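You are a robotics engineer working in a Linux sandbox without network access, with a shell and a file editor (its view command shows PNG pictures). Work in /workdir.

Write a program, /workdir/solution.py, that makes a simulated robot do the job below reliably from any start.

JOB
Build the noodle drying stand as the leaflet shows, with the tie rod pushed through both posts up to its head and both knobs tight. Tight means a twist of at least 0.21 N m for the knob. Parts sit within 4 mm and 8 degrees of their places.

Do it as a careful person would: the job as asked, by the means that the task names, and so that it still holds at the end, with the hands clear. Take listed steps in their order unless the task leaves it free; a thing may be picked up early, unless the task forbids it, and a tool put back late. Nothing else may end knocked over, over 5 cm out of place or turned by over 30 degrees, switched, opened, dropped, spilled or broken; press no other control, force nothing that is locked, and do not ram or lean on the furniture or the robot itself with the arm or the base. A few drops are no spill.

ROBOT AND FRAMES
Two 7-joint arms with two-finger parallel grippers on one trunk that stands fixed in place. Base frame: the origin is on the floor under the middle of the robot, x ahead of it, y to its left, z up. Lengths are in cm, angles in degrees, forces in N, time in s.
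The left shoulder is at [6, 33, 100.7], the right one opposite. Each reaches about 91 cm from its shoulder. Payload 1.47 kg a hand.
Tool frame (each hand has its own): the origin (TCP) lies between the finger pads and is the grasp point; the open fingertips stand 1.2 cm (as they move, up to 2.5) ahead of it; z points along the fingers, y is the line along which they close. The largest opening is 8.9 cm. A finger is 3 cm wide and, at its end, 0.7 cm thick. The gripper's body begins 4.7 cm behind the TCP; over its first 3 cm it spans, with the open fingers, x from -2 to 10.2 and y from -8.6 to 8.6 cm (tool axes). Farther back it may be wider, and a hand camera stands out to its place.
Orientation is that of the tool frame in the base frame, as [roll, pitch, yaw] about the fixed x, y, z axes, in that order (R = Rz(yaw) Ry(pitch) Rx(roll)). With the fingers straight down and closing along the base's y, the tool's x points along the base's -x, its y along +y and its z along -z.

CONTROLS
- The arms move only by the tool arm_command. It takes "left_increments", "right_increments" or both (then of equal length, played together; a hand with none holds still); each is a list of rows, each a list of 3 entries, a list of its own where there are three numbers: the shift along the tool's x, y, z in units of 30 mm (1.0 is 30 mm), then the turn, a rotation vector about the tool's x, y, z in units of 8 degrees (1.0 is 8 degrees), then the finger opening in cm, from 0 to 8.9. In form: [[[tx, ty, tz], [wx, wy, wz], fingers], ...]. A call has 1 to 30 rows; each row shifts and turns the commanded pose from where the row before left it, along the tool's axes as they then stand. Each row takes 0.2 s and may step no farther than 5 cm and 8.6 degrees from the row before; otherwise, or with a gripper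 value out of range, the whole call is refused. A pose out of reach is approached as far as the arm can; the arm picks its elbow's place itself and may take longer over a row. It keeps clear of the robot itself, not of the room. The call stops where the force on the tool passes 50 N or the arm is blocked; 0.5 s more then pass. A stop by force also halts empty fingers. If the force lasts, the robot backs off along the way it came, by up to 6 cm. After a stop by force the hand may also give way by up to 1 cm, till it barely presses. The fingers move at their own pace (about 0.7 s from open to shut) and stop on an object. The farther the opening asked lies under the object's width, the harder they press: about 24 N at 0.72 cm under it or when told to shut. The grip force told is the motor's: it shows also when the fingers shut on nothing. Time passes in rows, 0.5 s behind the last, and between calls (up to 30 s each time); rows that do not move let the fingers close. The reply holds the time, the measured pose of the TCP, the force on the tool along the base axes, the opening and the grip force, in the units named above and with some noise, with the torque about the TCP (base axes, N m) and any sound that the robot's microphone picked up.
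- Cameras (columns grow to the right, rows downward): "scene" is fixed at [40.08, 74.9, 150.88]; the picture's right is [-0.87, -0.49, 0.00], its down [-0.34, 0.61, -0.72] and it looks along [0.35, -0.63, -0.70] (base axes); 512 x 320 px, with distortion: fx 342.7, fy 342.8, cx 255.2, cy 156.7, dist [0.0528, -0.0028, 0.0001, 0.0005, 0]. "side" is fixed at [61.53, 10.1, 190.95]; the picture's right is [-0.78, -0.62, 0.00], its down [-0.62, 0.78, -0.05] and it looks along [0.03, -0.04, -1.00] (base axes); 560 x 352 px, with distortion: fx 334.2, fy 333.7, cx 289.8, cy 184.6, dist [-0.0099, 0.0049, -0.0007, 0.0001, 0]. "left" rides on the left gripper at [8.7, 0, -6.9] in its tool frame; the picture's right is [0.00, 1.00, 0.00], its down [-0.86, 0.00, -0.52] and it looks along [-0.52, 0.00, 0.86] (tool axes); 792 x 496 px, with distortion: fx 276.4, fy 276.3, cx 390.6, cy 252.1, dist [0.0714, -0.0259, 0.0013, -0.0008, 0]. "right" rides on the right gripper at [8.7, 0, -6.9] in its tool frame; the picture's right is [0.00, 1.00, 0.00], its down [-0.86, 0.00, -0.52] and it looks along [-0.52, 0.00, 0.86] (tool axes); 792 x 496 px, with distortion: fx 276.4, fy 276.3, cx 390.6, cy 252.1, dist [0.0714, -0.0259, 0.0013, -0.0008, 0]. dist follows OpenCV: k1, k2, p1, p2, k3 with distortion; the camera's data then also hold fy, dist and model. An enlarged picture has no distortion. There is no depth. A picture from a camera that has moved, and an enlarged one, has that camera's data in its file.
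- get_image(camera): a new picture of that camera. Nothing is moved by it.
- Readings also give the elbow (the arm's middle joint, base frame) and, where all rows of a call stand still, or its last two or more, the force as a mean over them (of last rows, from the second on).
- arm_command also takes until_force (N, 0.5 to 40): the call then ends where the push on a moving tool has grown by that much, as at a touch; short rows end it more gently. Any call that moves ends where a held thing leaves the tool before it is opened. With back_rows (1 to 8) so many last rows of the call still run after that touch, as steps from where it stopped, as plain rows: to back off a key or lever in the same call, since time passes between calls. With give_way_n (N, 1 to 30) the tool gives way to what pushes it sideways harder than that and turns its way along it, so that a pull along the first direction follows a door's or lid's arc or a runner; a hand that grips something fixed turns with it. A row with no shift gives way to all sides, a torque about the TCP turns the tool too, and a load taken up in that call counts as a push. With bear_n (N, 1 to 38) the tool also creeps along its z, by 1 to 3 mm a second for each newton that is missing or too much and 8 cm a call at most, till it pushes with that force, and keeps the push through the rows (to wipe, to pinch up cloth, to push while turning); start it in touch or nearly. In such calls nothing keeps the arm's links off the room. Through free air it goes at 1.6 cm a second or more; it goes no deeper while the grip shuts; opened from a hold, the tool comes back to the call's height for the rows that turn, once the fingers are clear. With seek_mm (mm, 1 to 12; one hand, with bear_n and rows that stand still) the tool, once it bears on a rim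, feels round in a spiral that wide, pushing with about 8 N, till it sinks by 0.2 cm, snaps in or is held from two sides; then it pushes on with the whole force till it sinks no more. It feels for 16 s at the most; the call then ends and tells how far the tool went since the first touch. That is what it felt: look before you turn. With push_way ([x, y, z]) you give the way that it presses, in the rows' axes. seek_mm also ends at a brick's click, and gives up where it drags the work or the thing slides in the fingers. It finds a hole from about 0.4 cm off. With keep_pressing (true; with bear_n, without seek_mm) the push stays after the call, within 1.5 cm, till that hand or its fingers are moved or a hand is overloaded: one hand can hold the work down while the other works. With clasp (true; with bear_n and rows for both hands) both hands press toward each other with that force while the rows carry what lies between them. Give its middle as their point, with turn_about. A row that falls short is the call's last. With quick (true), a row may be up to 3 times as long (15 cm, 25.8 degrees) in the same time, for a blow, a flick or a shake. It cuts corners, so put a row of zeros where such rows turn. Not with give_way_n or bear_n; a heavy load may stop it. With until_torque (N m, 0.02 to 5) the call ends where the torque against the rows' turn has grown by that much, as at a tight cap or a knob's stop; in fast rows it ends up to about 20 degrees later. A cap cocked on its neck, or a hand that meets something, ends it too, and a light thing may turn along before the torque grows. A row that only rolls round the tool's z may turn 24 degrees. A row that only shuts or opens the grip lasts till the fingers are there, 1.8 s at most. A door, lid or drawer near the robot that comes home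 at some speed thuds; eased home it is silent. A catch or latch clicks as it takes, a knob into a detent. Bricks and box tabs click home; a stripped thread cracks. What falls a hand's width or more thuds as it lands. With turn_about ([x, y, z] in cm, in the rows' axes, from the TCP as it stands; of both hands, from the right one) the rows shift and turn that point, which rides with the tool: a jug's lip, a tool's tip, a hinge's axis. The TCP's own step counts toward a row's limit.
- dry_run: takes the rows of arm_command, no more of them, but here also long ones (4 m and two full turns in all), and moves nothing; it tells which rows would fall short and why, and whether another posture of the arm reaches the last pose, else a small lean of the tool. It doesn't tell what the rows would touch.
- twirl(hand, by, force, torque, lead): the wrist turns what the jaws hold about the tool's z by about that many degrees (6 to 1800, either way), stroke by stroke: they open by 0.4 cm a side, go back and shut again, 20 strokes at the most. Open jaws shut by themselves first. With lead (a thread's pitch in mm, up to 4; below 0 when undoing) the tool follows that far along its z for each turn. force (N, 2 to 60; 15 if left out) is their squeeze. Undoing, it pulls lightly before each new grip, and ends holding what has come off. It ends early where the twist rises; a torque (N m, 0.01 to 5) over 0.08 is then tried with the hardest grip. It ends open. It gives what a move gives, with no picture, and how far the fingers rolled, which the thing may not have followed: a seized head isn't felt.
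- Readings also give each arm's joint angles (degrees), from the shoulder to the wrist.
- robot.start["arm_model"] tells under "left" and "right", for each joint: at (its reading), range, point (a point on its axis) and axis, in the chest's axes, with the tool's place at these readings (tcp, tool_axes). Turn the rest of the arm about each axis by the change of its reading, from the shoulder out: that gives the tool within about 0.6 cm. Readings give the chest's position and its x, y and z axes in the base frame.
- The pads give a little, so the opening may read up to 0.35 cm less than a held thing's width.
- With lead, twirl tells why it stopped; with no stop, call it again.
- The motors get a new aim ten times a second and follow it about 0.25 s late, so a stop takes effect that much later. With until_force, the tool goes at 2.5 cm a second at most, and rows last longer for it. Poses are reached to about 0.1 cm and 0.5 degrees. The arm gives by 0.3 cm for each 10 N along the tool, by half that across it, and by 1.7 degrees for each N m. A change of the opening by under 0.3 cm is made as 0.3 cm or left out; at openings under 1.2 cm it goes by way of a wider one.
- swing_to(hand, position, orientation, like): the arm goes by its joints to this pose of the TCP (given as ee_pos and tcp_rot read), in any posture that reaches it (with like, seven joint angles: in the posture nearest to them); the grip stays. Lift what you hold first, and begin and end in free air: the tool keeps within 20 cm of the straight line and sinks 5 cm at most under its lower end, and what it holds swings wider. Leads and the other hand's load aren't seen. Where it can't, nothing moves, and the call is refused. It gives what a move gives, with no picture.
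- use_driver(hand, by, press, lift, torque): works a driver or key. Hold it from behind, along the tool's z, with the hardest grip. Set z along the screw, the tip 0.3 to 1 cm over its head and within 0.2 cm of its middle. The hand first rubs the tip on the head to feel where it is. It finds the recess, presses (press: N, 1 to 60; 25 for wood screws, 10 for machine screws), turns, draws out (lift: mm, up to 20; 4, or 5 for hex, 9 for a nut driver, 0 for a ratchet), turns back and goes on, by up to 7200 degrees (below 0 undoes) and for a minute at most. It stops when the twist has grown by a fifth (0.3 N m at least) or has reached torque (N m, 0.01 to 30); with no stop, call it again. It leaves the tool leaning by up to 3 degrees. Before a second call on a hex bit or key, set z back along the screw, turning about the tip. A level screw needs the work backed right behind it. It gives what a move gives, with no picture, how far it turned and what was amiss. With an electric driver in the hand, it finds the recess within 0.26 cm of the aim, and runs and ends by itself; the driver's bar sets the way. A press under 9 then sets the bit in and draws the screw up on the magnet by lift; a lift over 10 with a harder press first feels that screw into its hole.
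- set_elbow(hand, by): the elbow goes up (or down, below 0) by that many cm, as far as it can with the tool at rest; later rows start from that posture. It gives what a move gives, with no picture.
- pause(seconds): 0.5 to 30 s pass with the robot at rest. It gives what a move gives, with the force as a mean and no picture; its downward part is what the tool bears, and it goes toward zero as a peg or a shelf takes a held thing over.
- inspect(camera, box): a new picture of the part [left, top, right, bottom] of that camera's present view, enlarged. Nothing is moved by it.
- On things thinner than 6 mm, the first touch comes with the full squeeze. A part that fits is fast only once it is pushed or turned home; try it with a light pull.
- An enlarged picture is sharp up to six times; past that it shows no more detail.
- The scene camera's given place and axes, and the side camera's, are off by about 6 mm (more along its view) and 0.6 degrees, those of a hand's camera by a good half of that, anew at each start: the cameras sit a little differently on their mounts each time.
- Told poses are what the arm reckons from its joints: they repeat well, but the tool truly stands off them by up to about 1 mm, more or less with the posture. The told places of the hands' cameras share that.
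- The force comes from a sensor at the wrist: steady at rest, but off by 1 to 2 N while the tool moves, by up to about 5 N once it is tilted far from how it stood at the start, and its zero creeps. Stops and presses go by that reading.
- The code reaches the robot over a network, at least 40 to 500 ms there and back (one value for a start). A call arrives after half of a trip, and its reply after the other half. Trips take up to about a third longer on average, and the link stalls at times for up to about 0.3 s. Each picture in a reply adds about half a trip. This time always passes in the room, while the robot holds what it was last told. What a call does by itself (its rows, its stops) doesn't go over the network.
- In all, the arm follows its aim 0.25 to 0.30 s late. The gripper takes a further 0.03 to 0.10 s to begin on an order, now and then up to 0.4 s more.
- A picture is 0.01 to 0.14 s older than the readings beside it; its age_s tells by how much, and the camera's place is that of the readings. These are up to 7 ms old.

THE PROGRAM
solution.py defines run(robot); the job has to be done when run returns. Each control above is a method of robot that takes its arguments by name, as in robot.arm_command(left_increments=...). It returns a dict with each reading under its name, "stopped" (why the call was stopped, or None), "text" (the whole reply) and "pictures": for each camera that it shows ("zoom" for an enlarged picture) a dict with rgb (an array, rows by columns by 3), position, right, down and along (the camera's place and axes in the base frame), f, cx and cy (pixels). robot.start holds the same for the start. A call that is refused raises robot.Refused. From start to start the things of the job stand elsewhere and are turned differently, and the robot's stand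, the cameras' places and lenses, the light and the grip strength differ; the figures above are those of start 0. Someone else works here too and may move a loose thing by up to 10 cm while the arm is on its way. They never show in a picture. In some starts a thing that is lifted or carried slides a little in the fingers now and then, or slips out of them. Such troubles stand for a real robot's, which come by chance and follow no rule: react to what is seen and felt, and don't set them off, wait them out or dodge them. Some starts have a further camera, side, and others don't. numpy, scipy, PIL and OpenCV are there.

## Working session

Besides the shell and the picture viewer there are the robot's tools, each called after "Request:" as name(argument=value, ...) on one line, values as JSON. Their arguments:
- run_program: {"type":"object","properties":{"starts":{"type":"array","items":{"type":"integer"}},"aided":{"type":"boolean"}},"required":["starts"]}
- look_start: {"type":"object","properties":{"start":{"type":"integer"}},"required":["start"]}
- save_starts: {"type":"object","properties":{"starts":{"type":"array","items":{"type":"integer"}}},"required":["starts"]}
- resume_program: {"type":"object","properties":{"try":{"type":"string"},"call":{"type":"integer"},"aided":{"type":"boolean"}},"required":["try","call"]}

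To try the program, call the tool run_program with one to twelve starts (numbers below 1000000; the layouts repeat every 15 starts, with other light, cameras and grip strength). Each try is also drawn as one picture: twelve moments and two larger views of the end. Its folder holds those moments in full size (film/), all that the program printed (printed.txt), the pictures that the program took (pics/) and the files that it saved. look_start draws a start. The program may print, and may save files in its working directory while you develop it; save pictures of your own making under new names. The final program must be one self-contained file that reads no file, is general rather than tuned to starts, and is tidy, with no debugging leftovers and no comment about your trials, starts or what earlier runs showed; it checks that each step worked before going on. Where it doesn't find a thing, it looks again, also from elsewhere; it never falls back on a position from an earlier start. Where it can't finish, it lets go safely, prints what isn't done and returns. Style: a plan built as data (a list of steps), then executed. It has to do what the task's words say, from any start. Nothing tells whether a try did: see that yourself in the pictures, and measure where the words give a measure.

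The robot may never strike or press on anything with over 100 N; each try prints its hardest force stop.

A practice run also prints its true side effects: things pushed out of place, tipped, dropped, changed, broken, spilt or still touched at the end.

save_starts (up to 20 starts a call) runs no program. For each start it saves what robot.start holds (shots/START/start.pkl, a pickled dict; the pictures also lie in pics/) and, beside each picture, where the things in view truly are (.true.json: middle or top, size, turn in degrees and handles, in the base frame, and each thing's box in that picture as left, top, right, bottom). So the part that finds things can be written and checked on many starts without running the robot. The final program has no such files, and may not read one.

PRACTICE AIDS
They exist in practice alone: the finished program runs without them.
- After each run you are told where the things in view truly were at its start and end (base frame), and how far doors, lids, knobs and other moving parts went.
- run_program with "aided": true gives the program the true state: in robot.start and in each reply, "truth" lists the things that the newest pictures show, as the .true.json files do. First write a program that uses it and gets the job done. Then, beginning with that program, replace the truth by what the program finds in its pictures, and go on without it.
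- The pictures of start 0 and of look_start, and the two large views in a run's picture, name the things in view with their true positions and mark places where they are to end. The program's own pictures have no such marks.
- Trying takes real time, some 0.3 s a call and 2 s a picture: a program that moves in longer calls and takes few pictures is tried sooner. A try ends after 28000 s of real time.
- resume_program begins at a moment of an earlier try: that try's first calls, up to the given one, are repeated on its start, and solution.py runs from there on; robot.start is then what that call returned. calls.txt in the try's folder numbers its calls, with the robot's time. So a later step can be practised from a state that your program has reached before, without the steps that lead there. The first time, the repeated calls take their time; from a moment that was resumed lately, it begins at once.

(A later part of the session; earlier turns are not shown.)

```bash
cd /workdir && cat src/10_geom.py src/20_models.py src/30_vision.py
```

```text
"""Builds the noodle drying stand: pan, posts, tie rod, notched bars, knobs and drying rods.

Lengths are in cm, angles in degrees. A pose is a 4 x 4 matrix. The parts are found and measured
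in the hand cameras' pictures by fitting models of their edges; every joint is made by feel.
"""
import collections
import contextlib
import functools
import itertools
import time

import cv2
import numpy as np
from numpy.linalg import inv
from scipy.linalg import block_diag
from scipy.ndimage import binary_erosion, distance_transform_edt
from scipy.optimize import least_squares
from scipy.spatial.transform import Rotation

X, Y, Z = np.eye(3)


class Trouble(Exception):
    """A step did not go as planned; it may be tried again."""


class Slipped(Trouble):
    """The fingers have lost what they held."""


# ---------------------------------------------------------------- geometry

def unit(v):
    return np.asarray(v, float) / np.linalg.norm(v)


def rot(axis, degrees):
    return cv2.Rodrigues(unit(axis) * np.radians(float(degrees)))[0]


def rotvec(R):
    return Rotation.from_matrix(R[:3, :3]).as_rotvec(degrees=True)


def pose(p=(0, 0, 0), R=np.eye(3)):
    T = np.eye(4)
    T[:3, :3], T[:3, 3] = R, p
    return T


def twist(d):
    """The pose that shifts by d[:3] and turns by the rotation vector d[3:]."""
    return pose(d[:3], Rotation.from_rotvec(d[3:], degrees=True).as_matrix())


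def untwist(T):
    return np.concatenate([T[:3, 3], rotvec(T)])


def apply(T, points):
    return np.asarray(points, float) @ T[:3, :3].T + T[:3, 3]


def shifted(T, by):
    return pose(by) @ T


def between(a, b, share):
    """The pose that far along the straight way from a to b."""
    return pose(a[:3, 3] + share * (b[:3, 3] - a[:3, 3]),
                a[:3, :3] @ Rotation.from_rotvec(share * rotvec(inv(a) @ b), degrees=True).as_matrix())


def about(point, R):
    """The motion that turns by R about the point."""
    return pose(point - R @ point, R)


def apart(a, b):
    """The angle between two orientations."""
    return np.linalg.norm(rotvec(a[:3, :3].T @ b[:3, :3]))


def steps_between(a, b):
    """Poses on the straight way from a to b, close enough together to miss no obstacle; the middle ones first."""
    n = int(np.ceil(max(np.linalg.norm((a - b)[:3, 3]) / 1.5, apart(a, b) / 5) - 1e-6))
    return (between(a, b, i / n) for i in sorted(range(1, n + 1), key=lambda i: -(i & -i)))


def nudges(frame, shifts=(0, 0, 0), turns=(0, 0, 0), step=0.4):
    """The motions on a grid that reaches so far along and about the frame's axes."""
    ticks = [np.linspace(-reach, reach, 2 * round(reach / size) + 1)
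             for reaches, size in ((shifts, step), (turns, 3.75 * step)) for reach in reaches]
    back = inv(frame)
    return (frame @ twist(d) @ back for d in itertools.product(*ticks))


def heading(v):
    return np.degrees(np.arctan2(v[1], v[0]))


def angle_between(a, b):
    return np.degrees(np.arccos(np.clip(unit(a) @ unit(b), -1, 1)))


def turn_onto(a, b):
    """The smallest rotation that takes direction a to direction b."""
    axis = np.cross(a, b)
    return np.eye(3) if np.linalg.norm(axis) < 1e-9 else rot(axis, angle_between(a, b))


# ---------------------------------------------------------------- the kit

class Shape:
    """A solid made of boxes (x0, x1, y0, y1, z0, z1) and of cylinders (radius, z0, z1) round z.

    trusted tells which edge points are matched to pictures. A rod's first cylinder is its shaft. spots are dark
    places that tell which way round it lies: the point, its normal, a lighter point, and their least log contrast.
    """

    def __init__(self, boxes=(), cylinders=(), spacing=0.3, shiny=False, trusted=None, rod=False, spots=()):
        b = np.array(boxes, float).reshape(-1, 3, 2)
        self.low, self.high = b.min(2), b.max(2)
        self.cylinders, self.spacing, self.shiny, self.trusted = list(cylinders), spacing, shiny, trusted
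        self.rod, self.spots = rod, [np.array(column) for column in zip(*spots)]
        self.bounds = np.vstack([self.low, self.high] + [[(-r, -r, z0), (r, r, z1)] for r, z0, z1 in cylinders])
        self.creases = self._creases()
        self.points = np.vstack([self.creases[:, :3]] + [
            [[radius * x, radius * y, z] for z in self._steps(z0, z1) for x, y in ((1, 0), (0, 1), (-1, 0), (0, -1))]
            for radius, z0, z1 in self.cylinders])

    def contains(self, P, grow=0.0):
        inside = ((P > self.bounds.min(0) - grow) & (P < self.bounds.max(0) + grow)).all(1)
        if inside.any():
            P = P[inside]
            found = ((P[:, None] > self.low - grow) & (P[:, None] < self.high + grow)).all(2).any(1)
            for radius, z0, z1 in self.cylinders:
                found |= (np.hypot(P[:, 0], P[:, 1]) < radius + grow) & (P[:, 2] > z0 - grow) & (P[:, 2] < z1 + grow)
            inside[inside] = found
        return inside

    def _steps(self, a, b):
        n = max(1, int(abs(b - a) / self.spacing))
        return a + (b - a) * (np.arange(n) + 0.5) / n

    def _creases(self):
        """Rows of point, tangent, the two faces' normals, and 1 for an outer edge or 0 for an inner."""
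        rows, axes = [np.zeros((0, 13))], np.eye(3)
        for low, high in zip(self.low, self.high):
            for k, si, sj in np.ndindex(3, 2, 2):
                i, j = (k + 1) % 3, (k + 2) % 3
                along = self._steps(low[k], high[k])
                P = np.zeros((len(along), 3))
                P[:, k], P[:, i], P[:, j] = along, (low, high)[si][i], (low, high)[sj][j]
                a, b = axes[i] * (2 * si - 1), axes[j] * (2 * sj - 1)
                on_a, on_b, across = (self.contains(P + 0.005 * d) for d in (a - b, b - a, a + b))
                for keep, n1, n2, outer in ((~on_a & ~on_b & ~across, a, b, 1),
                                            (on_b & across & ~on_a, a, -b, 0),
                                            (on_a & across & ~on_b, -a, b, 0)):
                    rows.append(np.c_[P[keep], np.tile(np.r_[axes[k], n1, n2, outer], (keep.sum(), 1))])
        for radius, z0, z1 in self.cylinders:
            t = self._steps(0, 2 * np.pi * radius) / radius
            out, one = np.c_[np.cos(t), np.sin(t), 0 * t], np.ones((len(t), 1))
            for z, face in ((z0, -Z), (z1, Z)):
                if not any(r > radius and a - 0.01 < z < b + 0.01 for r, a, b in self.cylinders):
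                    rows.append(np.c_[out * radius + z * Z, np.cross(Z, out), out, one * face, one])
        return np.vstack(rows)

    def outline(self, eye):
        """Points and tangents of the edges that face the eye, and each one's outward direction
        (zero where the edge is no silhouette)."""
        c = self.creases
        sight = eye - c[:, :3]
        sight /= np.linalg.norm(sight, axis=1, keepdims=True)
        facing = np.sort(np.c_[(sight * c[:, 6:9]).sum(1), (sight * c[:, 9:12]).sum(1)], axis=1)
        outer = c[:, 12] > 0
        rim = outer & (facing[:, 0] <= 0) & (facing[:, 1] > 0)
        keep = (rim | (facing[:, 0] > np.where(outer, 0.2, 0.0))) & (not self.rod)
        rows = [np.c_[c[:, :6], (c[:, 6:9] + c[:, 9:12]) * rim[:, None]][keep]]
        distance = np.hypot(eye[0], eye[1])
        for radius, z0, z1 in self.cylinders:
            for side in (-1, 1) if distance > 1.5 * radius else ():
                t = np.arctan2(eye[1], eye[0]) + side * np.arccos(radius / distance)
                out, z = np.array([np.cos(t), np.sin(t), 0]), self._steps(z0, z1)
                rows.append(np.c_[out * radius + z[:, None] * Z, np.tile(np.r_[Z, out], (len(z), 1))])
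        rows = np.vstack(rows)
        if self.trusted:
            rows = rows[self.trusted(rows[:, :3]) & rows[:, 6:].any(1)]
        return rows[:, :3], rows[:, 3:6], rows[:, 6:]

    def hides(self, eye, P, grow):
        """Whether the solid, grown by that much, lies between the eye and each point."""
        d = P - eye
        d[np.abs(d) < 1e-9] = 1e-9
        t0, t1 = (self.low - grow - eye) / d[:, None], (self.high + grow - eye) / d[:, None]
        enter, leave = np.minimum(t0, t1).max(2), np.maximum(t0, t1).min(2)
        hidden = (np.maximum(enter, 0) < np.minimum(leave, 1)).any(1)
        for radius, z0, z1 in self.cylinders:
            a, b = (d[:, :2] ** 2).sum(1), d[:, :2] @ eye[:2]
            root = np.sqrt(np.maximum(b * b - a * (eye[:2] @ eye[:2] - (radius + grow) ** 2), 0))
            ends = np.sort(np.c_[z0 - grow - eye[2], z1 + grow - eye[2]] / d[:, 2:], axis=1)
            hidden |= (np.maximum((-b - root) / a, ends[:, 0]).clip(0)
                       < np.minimum((-b + root) / a, ends[:, 1]).clip(None, 1))
        return hidden


def mirrored(boxes, axis):
    """The boxes and their mirror images across the plane normal to that axis."""
    sign = np.ones(6)
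    sign[2 * axis:2 * axis + 2] = -1
    return list(boxes) + [tuple(sign * b) for b in boxes]


# Board: origin in the middle of its top, y along it.
BOARD_THICK, SOCKET_Y, SOCKET_DEPTH, SOCKET, CLEAT_HIGH = 2.84, 12.98, 1.92, 1.165, 0.58
BOARD = Shape(mirrored([(SOCKET, 7.48, -15.98, 15.98, -2.7, 0), (5.18, 5.73, -2.98, 2.98, 0, CLEAT_HIGH)], 0)
              + mirrored([(-SOCKET, SOCKET, SOCKET_Y + SOCKET, 15.98, -2.7, 0),
                          (1.02, 3.98, 9.69, 10.23, 0, CLEAT_HIGH), (-3.98, -1.02, 9.69, 10.23, 0, CLEAT_HIGH)], 1)
              + [(-SOCKET, SOCKET, SOCKET - SOCKET_Y, SOCKET_Y - SOCKET, -2.7, 0)], spacing=0.4)

# Pan: origin under the middle of its floor, y along it. Only the straight parts of its rim are matched.
PAN_X, PAN_Y, PAN_HIGH, PAN_WALL = 5.03, 9.52, 2.15, 0.12
PAN = Shape(mirrored([(PAN_X - PAN_WALL, PAN_X, 1.2 - PAN_Y, PAN_Y - 1.2, 0, PAN_HIGH)], 0)
            + mirrored([(1.2 - PAN_X, PAN_X - 1.2, PAN_Y - PAN_WALL, PAN_Y, 0, PAN_HIGH)], 1)
            + [(PAN_WALL - PAN_X, PAN_X - PAN_WALL, PAN_WALL - PAN_Y, PAN_Y - PAN_WALL, 0, PAN_HIGH - 0.3)], shiny=True,
            trusted=lambda P: (P[:, 2] > PAN_HIGH - 0.01) & (np.abs(P[:, :2]) > [PAN_X - 0.01, PAN_Y - 0.01]).any(1))

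# Post: origin in the middle of its foot, z toward the stud, y along the cross hole.
POST_HALF, HOLE_Z, HOLE, SHOULDER_Z, TENON_Z, STUD_Z = 1.095, 9.48, 0.675, 18.97, 20.66, 22.37
POST = Shape(mirrored([(HOLE, POST_HALF, -POST_HALF, POST_HALF, HOLE_Z - HOLE, HOLE_Z + HOLE)], 0)
             + [(-0.9, 0.9, -0.9, 0.9, 0, 0.19),
                (-POST_HALF, POST_HALF, -POST_HALF, POST_HALF, 0.19, HOLE_Z - HOLE),
                (-POST_HALF, POST_HALF, -POST_HALF, POST_HALF, HOLE_Z + HOLE, SHOULDER_Z),
                (-0.595, 0.595, -0.595, 0.595, SHOULDER_Z, TENON_Z)], [(0.28, TENON_Z, STUD_Z)], spacing=0.25,
             spots=[((x, side * POST_HALF, HOLE_Z + z), side * Y, (x, side * POST_HALF, HOLE_Z + 5 * z), 0.2)
                    for side in (-1, 1) for x in (-0.3, 0.3) for z in (-0.3, 0.3)])

# Notched bar: origin in the middle of its underside, x along it.
BAR_LONG, BAR_HALF, BAR_HIGH, NOTCH_FLOOR, MORTISE, NOTCHES = 22.76, 1.195, 1.98, 0.98, 0.64, (3.6, 6.6, 9.6)
BAR = Shape(mirrored([(x0, x1, -BAR_HALF, BAR_HALF, z0, z1) for x0, x1, z0, z1 in (
    (MORTISE, BAR_LONG / 2, 0, NOTCH_FLOOR), (MORTISE, 2.9, NOTCH_FLOOR, BAR_HIGH),
    (4.3, 5.9, NOTCH_FLOOR, 1.75), (4.44, 5.76, 1.75, BAR_HIGH),
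    (7.3, 8.9, NOTCH_FLOOR, 1.75), (7.44, 8.76, 1.75, BAR_HIGH),
    (10.3, BAR_LONG / 2, NOTCH_FLOOR, 1.75), (10.44, BAR_LONG / 2, 1.75, BAR_HIGH))], 0)
    + mirrored([(-MORTISE, MORTISE, MORTISE, BAR_HALF, 0, BAR_HIGH)], 1), spacing=0.25)

# Tie rod: origin under its head, z toward the tip.
TIE_LONG, TIE_RADIUS, HEAD_LONG, HEAD_RADIUS = 29.15, 0.595, 2.0, 1.085
TIE = Shape(cylinders=[(TIE_RADIUS, 0, TIE_LONG - 0.25), (0.42, TIE_LONG - 0.25, TIE_LONG),
                       (HEAD_RADIUS, -HEAD_LONG, 0)], spacing=0.25, shiny=True, rod=True,
            spots=[(HEAD_RADIUS * out - HEAD_LONG / 2 * Z, out, TIE_RADIUS * out + 3 * Z, 0.5)
                   for out in (X, Y, -X, -Y)])
HEAD = Shape(cylinders=[(HEAD_RADIUS, 0.2 - HEAD_LONG, 0), (0.88, -HEAD_LONG, 0.2 - HEAD_LONG)], spacing=0.15,
             shiny=True, trusted=lambda P: P[:, 2] < -0.05)

# Knob: origin in the middle of its underside.
KNOB_HIGH, KNOB_RADIUS, NECK_HIGH = 2.2, 1.48, 0.8
KNOB = Shape(cylinders=[(1.03, 0, NECK_HIGH), (KNOB_RADIUS, NECK_HIGH, 1.97), (1.27, 1.97, KNOB_HIGH)], spacing=0.15)

# Drying rod, without its rounded ends: origin in its middle, z along it.
ROD_LONG, ROD_RADIUS = 31.74, 0.597
ROD = Shape(cylinders=[(ROD_RADIUS, -ROD_LONG / 2, ROD_LONG / 2)], spacing=0.25, rod=True)


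def fingertip(gap):
    """How far the fingertips stand ahead of the TCP: they swing on 5.5 cm links."""
    return np.sqrt(5.5 ** 2 - (gap / 2 - 0.9) ** 2) - 3.0


@functools.lru_cache(None)
def gripper(gap):
    """Boxes round the fingers, their links, the gripper's body and the wrist, in the tool frame."""
    tip, y = fingertip(gap), gap / 2
    return Shape(mirrored([(-1.5, 1.5, y, y + 0.7, tip - 2, tip), (-1.5, 1.5, y, y + 1.3, -6, tip - 0.9),
                           (-1.6, 1.6, y, y + 2.2, -6, tip - 4.2), (-1.2, 1.2, y, y + 3.5, -6, tip - 5.2),
                           (-1.2, 1.2, y, y + 4.8, -9.3, tip - 6.2)], 1)
                 + [(-2.6, 2.6, -5, 5, -8, -4.7), (-3.7, 3.7, -5.1, 5.1, -16.5, -8),
                    (-5.9, -3, -2.5, 2.5, -12.8, -8.2), (-4.3, 4.3, -5.3, 5.3, -29, -16.5)], spacing=1.0)


CAMERA = Shape([(7, 10.7, -1.4, 1.4, -10.5, -6.6), (3.5, 8, -0.7, 0.7, -13.6, -9)], spacing=1.0)
EYE = np.array([8.7, 0, -6.9])


def touch(a, T_a, b, T_b, margin):
    """Whether two shapes at these poses come nearer to each other than the margin."""
    T = inv(T_a) @ T_b
    return a.contains(apply(T, b.points), margin).any() or b.contains(apply(inv(T), a.points), margin).any()


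class Part:
    """A thing and its pose: in the base frame, or in the tool frame of the hand that holds it."""

    def __init__(self, name, shape, T):
        self.name, self.shape, self.T = name, shape, T
        self.askew = True               # unless it was seen to lie flat, or in its holder
        self.hand = self.gap = None     # while it is held
        self.key = self.seat = None     # once it has a place in the stand

    def pose_in(self, view):
        return view.tools[self.hand.side] @ self.T if self.hand else self.T


# ---------------------------------------------------------------- pictures

WOOD_WARMTH, TABLE_WARMTH = 0.65, -0.4      # log(red / blue); metal has none


class Mount:
    """How a hand camera truly sits, relative to its told pose, and its colour cast."""

    def __init__(self):
        self.T, self.margin, self.cast = np.eye(4), 0.6, 0.0


class View:
    """One picture with its camera, and where both grippers were when it was taken."""

    def __init__(self, picture, mount, tools, gaps):
        self.rgb = np.asarray(picture["rgb"], np.float32)
        axes = Rotation.from_matrix(np.c_[picture["right"], picture["down"], picture["along"]])
        self.told, self.mount = pose(picture["position"], axes.as_matrix()), mount
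        self.T = np.eye(4)
        self.focal = np.array([picture["f"], picture.get("fy", picture["f"])])
        self.centre = np.array([picture["cx"], picture["cy"]])
        self.dist = list(picture.get("dist", [0] * 5))
        self.tools, self.grippers = tools, {side: gripper(round(gap, 1)) for side, gap in gaps.items()}
        self.size = np.array(self.rgb.shape[1::-1])
        grey = self.rgb.mean(2, keepdims=True)
        self.contrast = {shiny: cv2.GaussianBlur(light * grey + hue * (self.rgb - grey), (0, 0), 0.6)
                         for shiny, light, hue in ((False, 1.0, 1.5), (True, 0.3, 2.5))}
        smooth = cv2.GaussianBlur(self.rgb, (0, 0), 0.8) + 4
        self.warmth, self.brightness = np.log(smooth[..., 0] / smooth[..., 2]), np.log(smooth.mean(2))

    @property
    def camera(self):
        return self.told @ self.mount.T @ self.T

    def pixels(self, C):
        """Pixels of points given in the camera's frame; far outside the picture if not in view."""
        depth = np.maximum(C[..., 2], 1e-3)
        x, y = (C[..., 0] / depth).clip(-9, 9), (C[..., 1] / depth).clip(-9, 9)
        k1, k2, p1, p2, k3 = self.dist
        r2 = x * x + y * y
        gain = 1 + r2 * (k1 + r2 * (k2 + r2 * k3))
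        uv = np.stack([x * gain + 2 * p1 * x * y + p2 * (r2 + 2 * x * x),
                       y * gain + 2 * p2 * x * y + p1 * (r2 + 2 * y * y)], -1) * self.focal + self.centre
        return np.where((r2 < 2.4)[..., None], uv, -1e3)

    def project(self, P):
        return self.pixels(apply(inv(self.camera), P))

    def grain(self, P):
        """The least offset in pixels that means something at these points: one pixel, or more from close up."""
        return np.maximum(0.06 * self.focal[0] / np.maximum(apply(inv(self.camera), P)[..., 2], 2), 1)

    def shows(self, P, others=(), margin=-0.03):
        """Which points lie in the picture, hidden neither by a gripper nor by one of the other parts."""
        uv, eye = self.project(P), self.camera[:3, 3]
        seen = ((uv > 4) & (uv < self.size - 5)).all(1)
        solids = [(self.tools[side], shape, self.mount.margin) for side, shape in self.grippers.items()]
        solids += [(part.pose_in(self), part.shape, margin) for part in others]
        for T, shape, grow in solids:
            if seen.any():
                seen[seen] = ~shape.hides(apply(inv(T), eye), apply(inv(T), P[seen]), grow)
        return seen

    def sample(self, image, uv):
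        uv = uv.astype(np.float32)
        return cv2.remap(image, uv[..., 0], uv[..., 1], cv2.INTER_CUBIC, borderMode=cv2.BORDER_REPLICATE)


class Edges:
    """The visible edge points of a part in a view, each matched to a colour step in the picture."""

    def __init__(self, view, part, scene, reach):
        self.view, self.part = view, part
        T = part.pose_in(view)
        P, tangent, outward = part.shape.outline(apply(inv(T), view.camera[:3, 3]))
        others, world = [other for other in scene if other is not part], apply(T, P)
        sight = view.camera[:3, 3] - world
        seen = view.shows(world, others + [part])
        # An edge right beside the outline of something in front could be mistaken for that outline.
        seen[seen] = view.shows((world + 2 * sight / np.linalg.norm(sight, axis=1)[:, None])[seen], others, 0.25)
        P, tangent, outward = P[seen], tangent[seen], outward[seen]
        uv = view.project(apply(T, P))
        along = (view.project(apply(T, P + 0.01 * tangent)) - uv) / 0.01
        length = np.linalg.norm(along, axis=1)
        long_enough = length * part.shape.spacing > 0.6
        self.P, uv, outward = P[long_enough], uv[long_enough], outward[long_enough]
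        grain = view.grain(apply(T, self.P))[:, None]
        along = along[long_enough] / length[long_enough, None] * grain
        across = along[:, ::-1] * [1, -1]
        self.normal = across / grain ** 2
        self.weight = np.minimum(length[long_enough] * part.shape.spacing / 3, 1)
        self.target, self.found = uv, np.zeros(len(uv), bool)
        if len(uv):
            side = np.sign(((view.project(apply(T, self.P + 0.01 * outward)) - uv) * self.normal).sum(1).round(6))
            self._match(uv, along, across, side, reach)

    def _match(self, uv, along, across, side, reach):
        steps = np.arange(-reach - 1.5, reach + 1.6, 0.5)
        line = uv[:, None] + steps[:, None] * across[:, None]
        image = self.view.contrast[self.part.shape.shiny]
        profile = sum(self.view.sample(image, line + k * along[:, None]) for k in (-1, 0, 1)) / 3
        slope = np.linalg.norm(profile[:, 2:] - profile[:, :-2], axis=2)
        before, here, after = slope[:, :-2], slope[:, 1:-1], slope[:, 2:]
        offsets = steps[2:-2]
        merit = np.where((here >= before) & (here > after), here, 0) * np.exp(-(offsets / reach) ** 2)
        inside = self.view.sample(self.view.warmth, line[:, 2:-2] - 2 * (side[:, None] * across)[:, None])
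        inside -= self.view.mount.cast
        merit *= (side[:, None] == 0) | ((inside > TABLE_WARMTH / 2)
                                         & ((inside < WOOD_WARMTH / 2) | (not self.part.shape.shiny)))
        rows, best = np.arange(len(uv)), merit.argmax(1)
        a, b, c = before[rows, best], here[rows, best], after[rows, best]
        offset = offsets[best] + 0.25 * (a - c) / np.minimum(a - 2 * b + c, -1e-6)
        self.found = (merit[rows, best] > 0) & (b > 4)
        self.target = uv + np.where(self.found, offset, 0)[:, None] * across
        self.weight = self.weight * self.found * np.minimum(b / 15, 1)

    def linearise(self):
        """Each point's distance from its match in grains, and how that changes with the part's
        and with the camera's twist."""
        T = inv(self.view.camera) @ self.part.pose_in(self.view)
        C = apply(T, self.P)
        uv = self.view.pixels(C)
        g = np.stack([((self.view.pixels(C + 1e-4 * e) - uv) * self.normal).sum(1) / 1e-4 for e in (X, Y, Z)], 1)
        g, per_degree = g.clip(-1e3, 1e3), np.pi / 180
        by_part = np.c_[g @ T[:3, :3], np.cross(self.P, g @ T[:3, :3]) * per_degree]
        by_part[:, 5] *= len(self.part.shape.low) > 0       # a round part shows no roll
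        return ((uv - self.target) * self.normal).sum(1), by_part, -np.c_[g, np.cross(C, g) * per_degree]

    def hits(self):
        return self.found & (np.abs(self.linearise()[0]) < 1.0)


def doubt(shift, turn, frame=np.eye(4)):
    """The weight matrix for a pose that is uncertain by so much along and about the axes of that frame."""
    R, p = inv(frame)[:3, :3], inv(frame)[:3, 3]
    to_frame = np.block([[R, np.radians(np.cross(p, R.T).T)], [np.zeros((3, 3)), R]])
    spreads = np.maximum(np.r_[shift * np.ones(3), turn * np.ones(3)], 1e-3)
    return to_frame.T @ np.diag(spreads ** -2.0) @ to_frame


def fit(pairs, unknowns, scene, reaches=(6, 4, 2.5, 2)):
    """Adjusts the unknowns until the parts' edges lie on those in the pictures.

    pairs are (view, part). unknowns maps a part, mount or view to the doubt about its pose.
    Returns the share of edge points that match, and their number.
    """
    slot = {thing: slice(6 * i, 6 * i + 6) for i, thing in enumerate(unknowns)}
    first = {thing: thing.T.copy() for thing in unknowns}
    prior = block_diag(*unknowns.values())
    for reach in reaches:
        matched = [Edges(view, part, scene, reach) for view, part in pairs]
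        for cutoff in (1.5 * reach, reach, 0.7 * reach, 0.7 * reach):
            H, b = prior.copy(), -prior @ np.concatenate([untwist(inv(first[thing]) @ thing.T) for thing in unknowns])
            for edges in matched:
                r, by_part, by_camera = edges.linearise()
                J = np.zeros((len(r), len(b)))
                for thing, block in ((edges.part, by_part), (edges.view, by_camera), (edges.view.mount, by_camera)):
                    if thing in slot:
                        J[:, slot[thing]] = block
                w = edges.weight * np.maximum(1 - (r / cutoff) ** 2, 0) ** 2
                H += J.T @ (J * w[:, None])
                b -= J.T @ (r * w)
            step = np.linalg.solve(H, b)
            for thing in unknowns:
                thing.T = thing.T @ twist(step[slot[thing]])
    hits = np.concatenate([edges.hits() for edges in matched])
    return hits.sum() / max(len(hits), 1), int(hits.sum())


def end_shift(rod, views, scene, reach):
    """How far along its axis a rod lies off its pose. Its ends are where the shaft's even shading first breaks."""
    radius, *ends = rod.shape.cylinders[0]
    step, others = 0.04, [part for part in scene if part is not rod]
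    shifts = np.arange(-reach - 1, reach + 1, step)
    evidence = -0.24 * np.abs(shifts) / max(reach, 2) - 99.0 * (np.abs(shifts) > reach)
    for view, (end, outward) in itertools.product(views, zip(ends, (-1, 1))):
        T = rod.pose_in(view)
        eye = apply(inv(T), view.camera[:3, 3])
        if rod.shape.contains(np.array([[radius + 0.1, 0, end + outward]]))[0] and (eye[2] - end) * outward > 0:
            continue        # a head hides this end
        t = np.arctan2(eye[1], eye[0]) + np.radians([-50, -25, 0, 25, 50])
        P = apply(T, radius * np.c_[np.cos(t), np.sin(t), 0 * t] + (end + shifts)[:, None, None] * Z)
        seen = view.shows(P.reshape(-1, 3), others, 0.3).reshape(P.shape[:2]).sum(1) > 3
        if seen.sum() < 20:
            continue
        uv = view.project(P)
        density = np.median(np.linalg.norm(np.diff(uv, axis=0), axis=2)[seen[1:]] / view.grain(P)[1:][seen[1:]])
        grain = int(np.clip(round(1 / density), 1, 10))
        colour = view.sample(view.contrast[False], uv)
        jump = np.median(np.linalg.norm(np.roll(colour, grain, 0) - np.roll(colour, -grain, 0), axis=2), axis=1)
        jump = np.log((jump + 15) / (2 * np.median(jump[seen]) + 15)).clip(0) * binary_erosion(seen, None, 2 * grain)
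        inner = np.maximum.accumulate(np.r_[np.zeros(3 * grain), jump[::outward]])[:len(jump)][::outward]
        evidence += (jump - inner) * min(1, 4 / grain)
    return shifts[evidence.argmax()] if evidence.max() > 0.12 else 0.0


def spots_seen(part, views, scene):
    """Whether the pictures show the part's dark spots where its pose has them: from -1 for no to 1 for yes."""
    votes, weights = 0.0, 0.5
    for view in views if part.shape.spots else ():
        T, others = part.pose_in(view), [other for other in scene if other is not part]
        dark, normal, light, contrast = part.shape.spots
        sight = apply(inv(T), view.camera[:3, 3]) - dark
        facing = (sight * normal).sum(1) / np.linalg.norm(sight, axis=1)
        dark, light = apply(T, dark), apply(T, light)
        weight = (facing - 0.3).clip(0) * view.shows(dark, others) * view.shows(light, others)
        here, beside = view.sample(view.brightness, view.project(np.array([dark, light])))
        votes += weight @ ((beside - here) / contrast - 1).clip(-1, 1)
        weights += weight.sum()
    return votes / weights


def likeliest(part, motions, views, scene, most=4):
    """Of the poses to which the motions take a part, those in which its outline best divides its colour from others."""
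    guesses = np.array(list(motions)) @ part.T
    scores = np.zeros(len(guesses))
    for view in views:
        T, warmth = part.pose_in(view), view.warmth - view.mount.cast
        likeness = (2 - np.abs(warmth) / 0.14 if part.shape.shiny else warmth / 0.2 - 1).clip(0, 1).astype(np.float32)
        P, _, outward = part.shape.outline(apply(inv(T), view.camera[:3, 3]))
        rim = outward.any(1) & view.shows(apply(T, P), [other for other in scene if other is not part])
        frames = T @ inv(part.T) @ guesses
        for side in (-1, 1) if rim.any() else ():
            points = (P + 0.3 * side * outward)[rim][::2] @ frames[:, :3, :3].swapaxes(1, 2) + frames[:, None, :3, 3]
            scores -= side * view.sample(likeness, view.project(points)).sum(1)
    return list(guesses[np.argsort(-scores)[:most]])
```

```bash
cd /workdir && cat src/35_search.py src/40_motion.py
```

```text
# ---------------------------------------------------------------- finding parts

AREA, CELL = np.array([[53.0, -66.0], [96.0, 66.0]]), 0.25


class Kind:
    """A kind of part: its colour, and the box (length, width, height) that it about fills.

    spine is that box's pose in the part's frame. lies are the rolls about the box's length, each with a turn on
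    the table, after which the part looks different. lift is how high it lies over the table, in its holder.
    """

    def __init__(self, name, shape, colour, size, spine, lies=((0, 0),), lift=0.0):
        self.name, self.shape, self.colour, self.spine = name, shape, colour, spine
        self.length, self.width, self.height = size
        self.lies, self.lift = list(lies), lift

    def breadth(self, roll):
        return self.height if roll % 180 == 90 else self.width

    def rests(self, lift):
        """The poses in which the part can lie along x, that high over the origin; the plain one first."""
        return [pose((lift + self.breadth(roll + 90) / 2) * Z, rot(Z, turn) @ rot(X, roll)) @ inv(self.spine)
                for roll, turn in self.lies]

    def twins(self, T):
        """The poses in which the part fills about the same box as at T."""
        return [T @ self.spine @ pose(R=rot(Z, turn) @ rot(X, roll)) @ inv(self.spine) for roll, turn in self.lies]


ALONG_Y, ALONG_Z = rot(Z, -90), rot(Y, -90)
KINDS = {kind.name: kind for kind in (
    Kind("board", BOARD, "wood", (32, 15, BOARD_THICK), pose(-BOARD_THICK / 2 * Z, ALONG_Y)),
    Kind("pan", PAN, "metal", (2 * PAN_Y, 2 * PAN_X, PAN_HIGH), pose(PAN_HIGH / 2 * Z, ALONG_Y)),
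    Kind("post", POST, "wood", (19.6, 2 * POST_HALF, 2 * POST_HALF), pose(9.8 * Z, ALONG_Z),
         itertools.product((0, 90), (0, 180))),
    Kind("tie rod", TIE, "metal", (TIE_LONG, 2 * TIE_RADIUS, 2 * TIE_RADIUS), pose(TIE_LONG / 2 * Z, ALONG_Z),
         [(0, 0), (0, 180)], lift=1.2),
    Kind("bar", BAR, "dark", (BAR_LONG, 2 * BAR_HALF, BAR_HIGH), pose(BAR_HIGH / 2 * Z),
         [(roll, 0) for roll in range(0, 360, 90)]),
    Kind("knob", KNOB, "red", (2 * KNOB_RADIUS, 2 * KNOB_RADIUS, KNOB_HIGH), pose(KNOB_HIGH / 2 * Z),
         [(0, 0), (180, 0)] + [(90, turn) for turn in range(0, 360, 45)]),
    Kind("rod", ROD, "wood", (ROD_LONG, 2 * ROD_RADIUS, 2 * ROD_RADIUS), pose(R=ALONG_Z), lift=1.2))}


def resting_doubt(part):
    """The doubt about a loose part's pose. In a holder its slope is a little open; askew, its height too."""
    lift, tilt = (0.8, 4) if part.askew else (0.05, 0.2 if KINDS[part.name].lift else 0)
    return lambda T: doubt([1, 1, lift], [tilt, tilt, 3], pose(KINDS[part.name].spine[:3, 3], T[:3, :3].T))


def colour_map(views, colour, table, height, known):
    """How far each cell, that high over the table, has the colour; and which are seen apart from the known parts."""
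    cells = np.stack(np.meshgrid(*(np.arange(a, b, CELL) for a, b in AREA.T), [table + height], indexing="ij"), -1)
    cells = cells[:, :, 0]
    total, weight = np.zeros(cells.shape[:2]), np.zeros(cells.shape[:2])
    for view in views:
        sight = view.camera[:3, 3] - cells
        behind = (cells - sight * height / sight[..., 2:])[::2, ::2] + [CELL / 2, CELL / 2, 0]
        seen = view.shows(behind.reshape(-1, 3), known, 0.2).reshape(behind.shape[:2])
        seen = np.kron(seen, np.ones((2, 2), bool))
        if seen.sum() < 100:
            continue
        c = np.log(view.sample(view.rgb, view.project(cells)).clip(0) + 4)
        c = np.stack([c[..., 0] - c[..., 2], c[..., 0] - c[..., 1], c.mean(2)], -1)
        bluest = c[seen][c[seen][:, 0] < np.percentile(c[seen][:, 0], 40)]
        warm, red, bright = np.moveaxis(c - np.median(bluest, axis=0), -1, 0)
        margins = {"wood": (warm - 0.6, bright + 0.2, 0.72 - red), "dark": (warm - 0.45, -0.05 - bright, 0.85 - red),
                   "red": (red - 0.72,), "metal": (warm - 0.2, 0.65 - warm, bright + 0.2), "bare": (0.25 - warm,)}
        steep = seen * (sight[..., 2] / np.linalg.norm(sight, axis=2)) ** 12
        total += steep * (0.5 + 5 * np.min(margins[colour], axis=0)).clip(0, 1)
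        weight += steep
    return (total / np.maximum(weight, 1e-12)).astype(np.float32), weight > 0


def patches(kind, views, table, known, most):
    """The best patches that have the kind's colour and outline: how well they do, and their poses on the table."""
    shade, seen = colour_map(views, kind.colour, table, kind.lift + 0.8 * kind.height, known)
    n = int((np.hypot(kind.length, kind.width) / 2 + 2) / CELL)
    u, v = np.mgrid[-n:n + 1, -n:n + 1] * CELL
    yaws, scores = np.arange(-90, 90, 2 if kind.length > 5 else 90), []
    for c, s in zip(np.cos(np.radians(yaws)), np.sin(np.radians(yaws))):
        end, side = np.abs(u * c + v * s) - kind.length / 2, np.abs(v * c - u * s) - kind.width / 2
        inside, flanks, ends = (end < 0) & (side < 0), (end < 0) & (side > 0.3) & (side < 1.3), \
            (side < 0) & (end > 0.3) & (end < 1.8)
        kernel = inside / inside.sum() - 0.8 * flanks / flanks.sum() - 0.2 * ends / ends.sum()
        scores.append(cv2.filter2D(np.where(seen, shade, 0.25).astype(np.float32), -1, kernel.astype(np.float32),
                                   borderType=cv2.BORDER_CONSTANT))
    best, yaw = np.max(scores, axis=0), yaws[np.argmax(scores, axis=0)]
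    x, y = np.indices(best.shape) * CELL + AREA[0][:, None, None]
    found = []
    while len(found) < most and best.max() > 0.4:
        at = np.unravel_index(best.argmax(), best.shape)
        T = pose([x[at], y[at], table], rot(Z, yaw[at]))
        found.append((best[at], T))
        u, v = ((x - x[at]) * T[0, k] + (y - y[at]) * T[1, k] for k in (0, 1))
        best[(np.abs(u) < kind.length * 0.8) & (np.abs(v) < kind.width / 2 + 1)] = 0
    return found


def best_fit(part, guesses, doubt_at, views, scene):
    """Fits the part from each guessed pose and keeps the best, or the first of equals.
    Returns the share and number of matches."""
    results = []
    for guess in guesses:
        part.T = guess
        share, count = fit([(view, part) for view in views], {part: doubt_at(guess)}, scene)
        if part.shape.rod:
            reach = min(6 * np.sqrt(inv(doubt_at(guess))[2, 2]), 3)
            part.T = part.T @ pose(end_shift(part, views, scene, reach) * Z)
        merit = share * count / (count + 20) + 0.2 * spots_seen(part, views, scene) + 0.02 * (not results)
        results.append((merit, share, count, part.T))
    _, share, count, part.T = max(results, key=lambda result: result[0])
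    return share, count


def slides(part, reach):
    """Small motions of a loose part; up to that far along its length, which its long edges do not show."""
    spine = part.T @ KINDS[part.name].spine
    return nudges(pose(spine[:3, 3], rot(Z, heading(spine[:3, 0]))), (0 if part.shape.rod else reach, 0.8, 0), 3 * Z)


def identify(kind, patch, views, scene):
    """The part that best explains a patch, and the share of its edges that match. It may lie askew on other things."""
    flat, askew = (Part(kind.name, kind.shape, patch @ kind.rests(1.2)[0]) for _ in range(2))
    flat.askew = False
    share, count = best_fit(flat, [patch @ rest for rest in kind.rests(kind.lift)], resting_doubt(flat), views, scene)
    results = [(share * (count > 40), flat)]
    if results[0][0] < 0.8:
        guesses = likeliest(askew, nudges(askew.T @ kind.spine, (0, 1.2, 2), (0, 9, 3)), views, scene, 3)
        twins = [twin for guess in guesses for twin in kind.twins(guess)]
        share, count = best_fit(askew, twins, resting_doubt(askew), views, scene)
        if apply(askew.T, kind.shape.points)[:, 2].min() > patch[2, 3] - 0.5:
            results.append((share * (count > 40) - 0.08, askew))
    return max(results, key=lambda result: result[0])


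def find(kind, views, table, scene, most):
    """Up to that many parts of the kind that are not in the scene yet, the surest first."""
    candidates, found = [], []
    for likeness, patch in patches(kind, views, table, scene, most + 2):
        share, part = identify(kind, patch, views, scene)
        note("found", part, likeness, share, part.askew, untwist(part.T @ kind.spine))
        if share > 0.5 and share + likeness > 1.2:
            candidates.append((share + likeness, part))
    for _, part in sorted(candidates, key=lambda candidate: -candidate[0]):
        if not any(touch(part.shape, part.T, other.shape, other.T, -0.35) for other in scene + found):
            found.append(part)
    return found[:most]


# ---------------------------------------------------------------- the arms

PLAIN_POSTURE, JOINT_EASE = np.array([0, 10, 0, 100, 0, 45, 0]), np.array([350, 240, 120, 200, 180, 140, 180])


def facing(yaw, lean=0.0):
    """Tool orientation: fingers down, camera toward yaw, then the fingers leant that way too."""
    return rot(Z, yaw) @ rot(Y, -lean) @ np.diag([1.0, -1.0, -1.0])


class Arm:
    """An arm's joints and lengths."""

    def __init__(self, model, chest):
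        self.points, self.axes, self.zero = np.add(model["point"], chest), model["axis"], np.array(model["at"])
        self.tool = pose(np.add(model["tcp"], chest), np.transpose(model["tool_axes"]))
        self.low, self.high = np.transpose(model["range"]) + [[22], [-22]]
        self.low[5] = -45       # bent back farther, the camera would meet the forearm
        self.shoulder, elbow, wrist = self.points[[0, 3, 4]]
        self.length = np.linalg.norm(elbow - self.shoulder) + np.linalg.norm(wrist - elbow)
        self.wrist = apply(inv(self.tool), wrist)

    def reaches(self, T, spare=1.0):
        """Whether the arm has that much length to spare at the pose, with the wrist not wound up."""
        d = T[:3, 3] + self.wrist[2] * T[:3, 2] - self.shoulder
        length = np.hypot(d @ T[:3, 2], np.linalg.norm(np.cross(d, T[:3, 2])) - np.hypot(*self.wrist[:2]))
        return length < self.length - spare and (apart(T, facing(heading(d), 45)) < 140 or T[2, 2] < -0.9)

    def tool_at(self, joints):
        T = np.eye(4)
        for point, axis, turn in zip(self.points, self.axes, joints - self.zero):
            T = T @ about(point, rot(axis, turn))
        return T @ self.tool

    def posture(self, first, last):
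        """Joint angles for the first pose from which the last is reached with the elbow up and every joint
        far from its ends; and whether both poses can be had that way."""
        def solve(goal, seed):
            def misfit(joints):
                return np.r_[untwist(inv(goal) @ self.tool_at(joints)), (joints - PLAIN_POSTURE) / JOINT_EASE]
            return least_squares(misfit, seed, bounds=(self.low, self.high), ftol=1e-3, x_scale=30)

        turn = -np.sign(self.shoulder[1]) * heading(last[:3, 3] - self.shoulder)
        ends = [solve(last, [turn, 20, 0, 100, roll, 50, -roll]) for roll in (0, 110, -110)]
        start, end = min(((solve(first, end.x), end) for end in ends), key=lambda pair: pair[0].cost + pair[1].cost)
        return start.x, np.abs(np.r_[start.fun[:6], end.fun[:6]]).max() < 0.2


class Hand:
    """One arm with its gripper and camera."""

    def __init__(self, rig, side):
        self.rig, self.side, self.sign = rig, side, 1 if side == "left" else -1
        self.mount, self.opening, self.load, self.trail, self.zero = Mount(), 8.9, None, [], np.zeros(3)
        self.arm = Arm(rig.robot.start["arm_model"][side], rig.robot.start["chest position"])

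    def read(self, reply):
        R = Rotation.from_euler("xyz", reply[self.side + "_tcp_rot"], degrees=True).as_matrix()
        self.T = pose(reply[self.side + "_ee_pos"], R)
        self.force, self.torque, self.joints = (np.array(reply[self.side + key], float)
                                                for key in ("_ft_force", "_wrist_torque", "_joint angles"))
        self.gap = reply[self.side + "_finger_gap"]

    def tare(self):
        """Notes the force that is read while nothing is touched."""
        self.zero = self.force

    def push(self):
        return self.force - self.zero

    def miss(self, goal):
        return np.linalg.norm(self.T[:3, 3] - goal[:3, 3])

    def rows(self, goals, step, turn):
        rows, here = [], self.command
        for goal in goals:
            shift, spin = goal[:3, 3] - here[:3, 3], rotvec(inv(here) @ goal)
            n = int(max(np.linalg.norm(shift) / step, np.linalg.norm(spin) / turn)) + 1
            rows += [[(shift @ between(here, goal, i / n)[:3, :3] / n / 3).tolist(), (spin / n / 8).tolist(),
                      self.opening] for i in range(n)]
            here = goal
        return rows

    def arrive(self, goal):
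        """Reckons the commanded pose: the servo's small errors are averaged, larger ones made up for at once."""
        near = self.miss(goal) < 0.2 and apart(self.T, goal) < 1
        self.command = between(goal, self.T, 0.25) if near else self.T

    def play(self, rows, **options):
        """Runs the rows; returns why they were stopped, if they were."""
        way = [self.command]
        for shift, spin, _ in rows:
            way.append(way[-1] @ twist(np.r_[np.multiply(shift, 3), np.multiply(spin, 8)]))
        stopped = self.rig.call("arm_command", **{self.side + "_increments": rows}, **options)["stopped"]
        if stopped or self.miss(way[-1]) > 1:
            fine = [between(a, b, share / 8) for a, b in zip(way, way[1:]) for share in range(8)] + way[-1:]
            last = int(np.argmin([self.miss(T) + apart(self.T, T) / 10 for T in fine]))
            way = fine[:last:8] + [fine[last]]
        self.trail += way[1:]
        self.arrive(way[-1])
        if self.load and ("left the tool" in (stopped or "") or self.gap < self.load.gap - 0.25):
            self.trail = []
            raise Slipped(f"the {self.load.name} slipped out of the fingers")
        return stopped

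    def go(self, *goals, step=4.0, turn=8.0, within=0.4):
        """Moves straight through the poses; any stop on the way is trouble."""
        for _ in range(3):
            rows = self.rows(goals, step, turn)
            for first in range(0, len(rows), 30):
                stopped = self.play(rows[first:first + 30])
                if stopped:
                    raise Trouble(f"the {self.side} hand was stopped: {stopped}")
            goals = goals[-1:]
            if not within < self.miss(goals[0]) < 3:
                break
        if self.miss(goals[0]) > 1.0:
            raise Trouble(f"the {self.side} hand could not get to {goals[0][:3, 3].round(1)}")

    def feel(self, goal, force, step=0.25):
        """Moves slowly toward the pose until the push has grown by that force; tells whether it did."""
        step = max(step, self.miss(goal) / 28)
        return bool(self.play(self.rows([goal], step, 2.0), until_force=force))

    def still(self, rows=1):
        return [[[0, 0, 0], [0, 0, 0], self.opening]] * rows

    def grip(self, opening):
        self.opening = float(np.clip(opening, 0, 8.9))
        self.play(self.still())

    def swing(self, goal, next_goal):
        """Goes by the joints to a pose in free air, in a posture that suits the pose to come."""
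        like = self.arm.posture(goal, next_goal)[0].tolist()
        try:
            self.rig.call("swing_to", hand=self.side, position=goal[:3, 3].tolist(), like=like,
                          orientation=Rotation.from_matrix(goal[:3, :3]).as_euler("xyz", degrees=True).tolist())
            self.arrive(goal)
        except Trouble:
            self.go(goal)


class Rig:
    """The robot's two hands, kept up to date with every reply."""

    def __init__(self, robot):
        self.robot, self.moved = robot, False
        self.left, self.right = self.hands = [Hand(self, side) for side in ("left", "right")]
        for hand in self.hands:
            hand.read(robot.start)
            hand.command = hand.T

    def call(self, name, **arguments):
        if self.moved and name == "get_image":
            time.sleep(0.6)     # a picture is older than its readings, so the arms have to be at rest
        self.moved = name != "get_image"
        try:
            reply = getattr(self.robot, name)(**arguments)
        except self.robot.Refused as refusal:
            raise Trouble(f"{name} was refused: {refusal}")
        if "left_ee_pos" in reply:
            for hand in self.hands:
                hand.read(reply)
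        return reply

    def view(self, hand, picture):
        return View(picture, hand.mount, {h.side: h.T for h in self.hands}, {h.side: h.gap for h in self.hands})

    def look(self, hand):
        return self.view(hand, self.call("get_image", camera=hand.side)["pictures"][hand.side])
```

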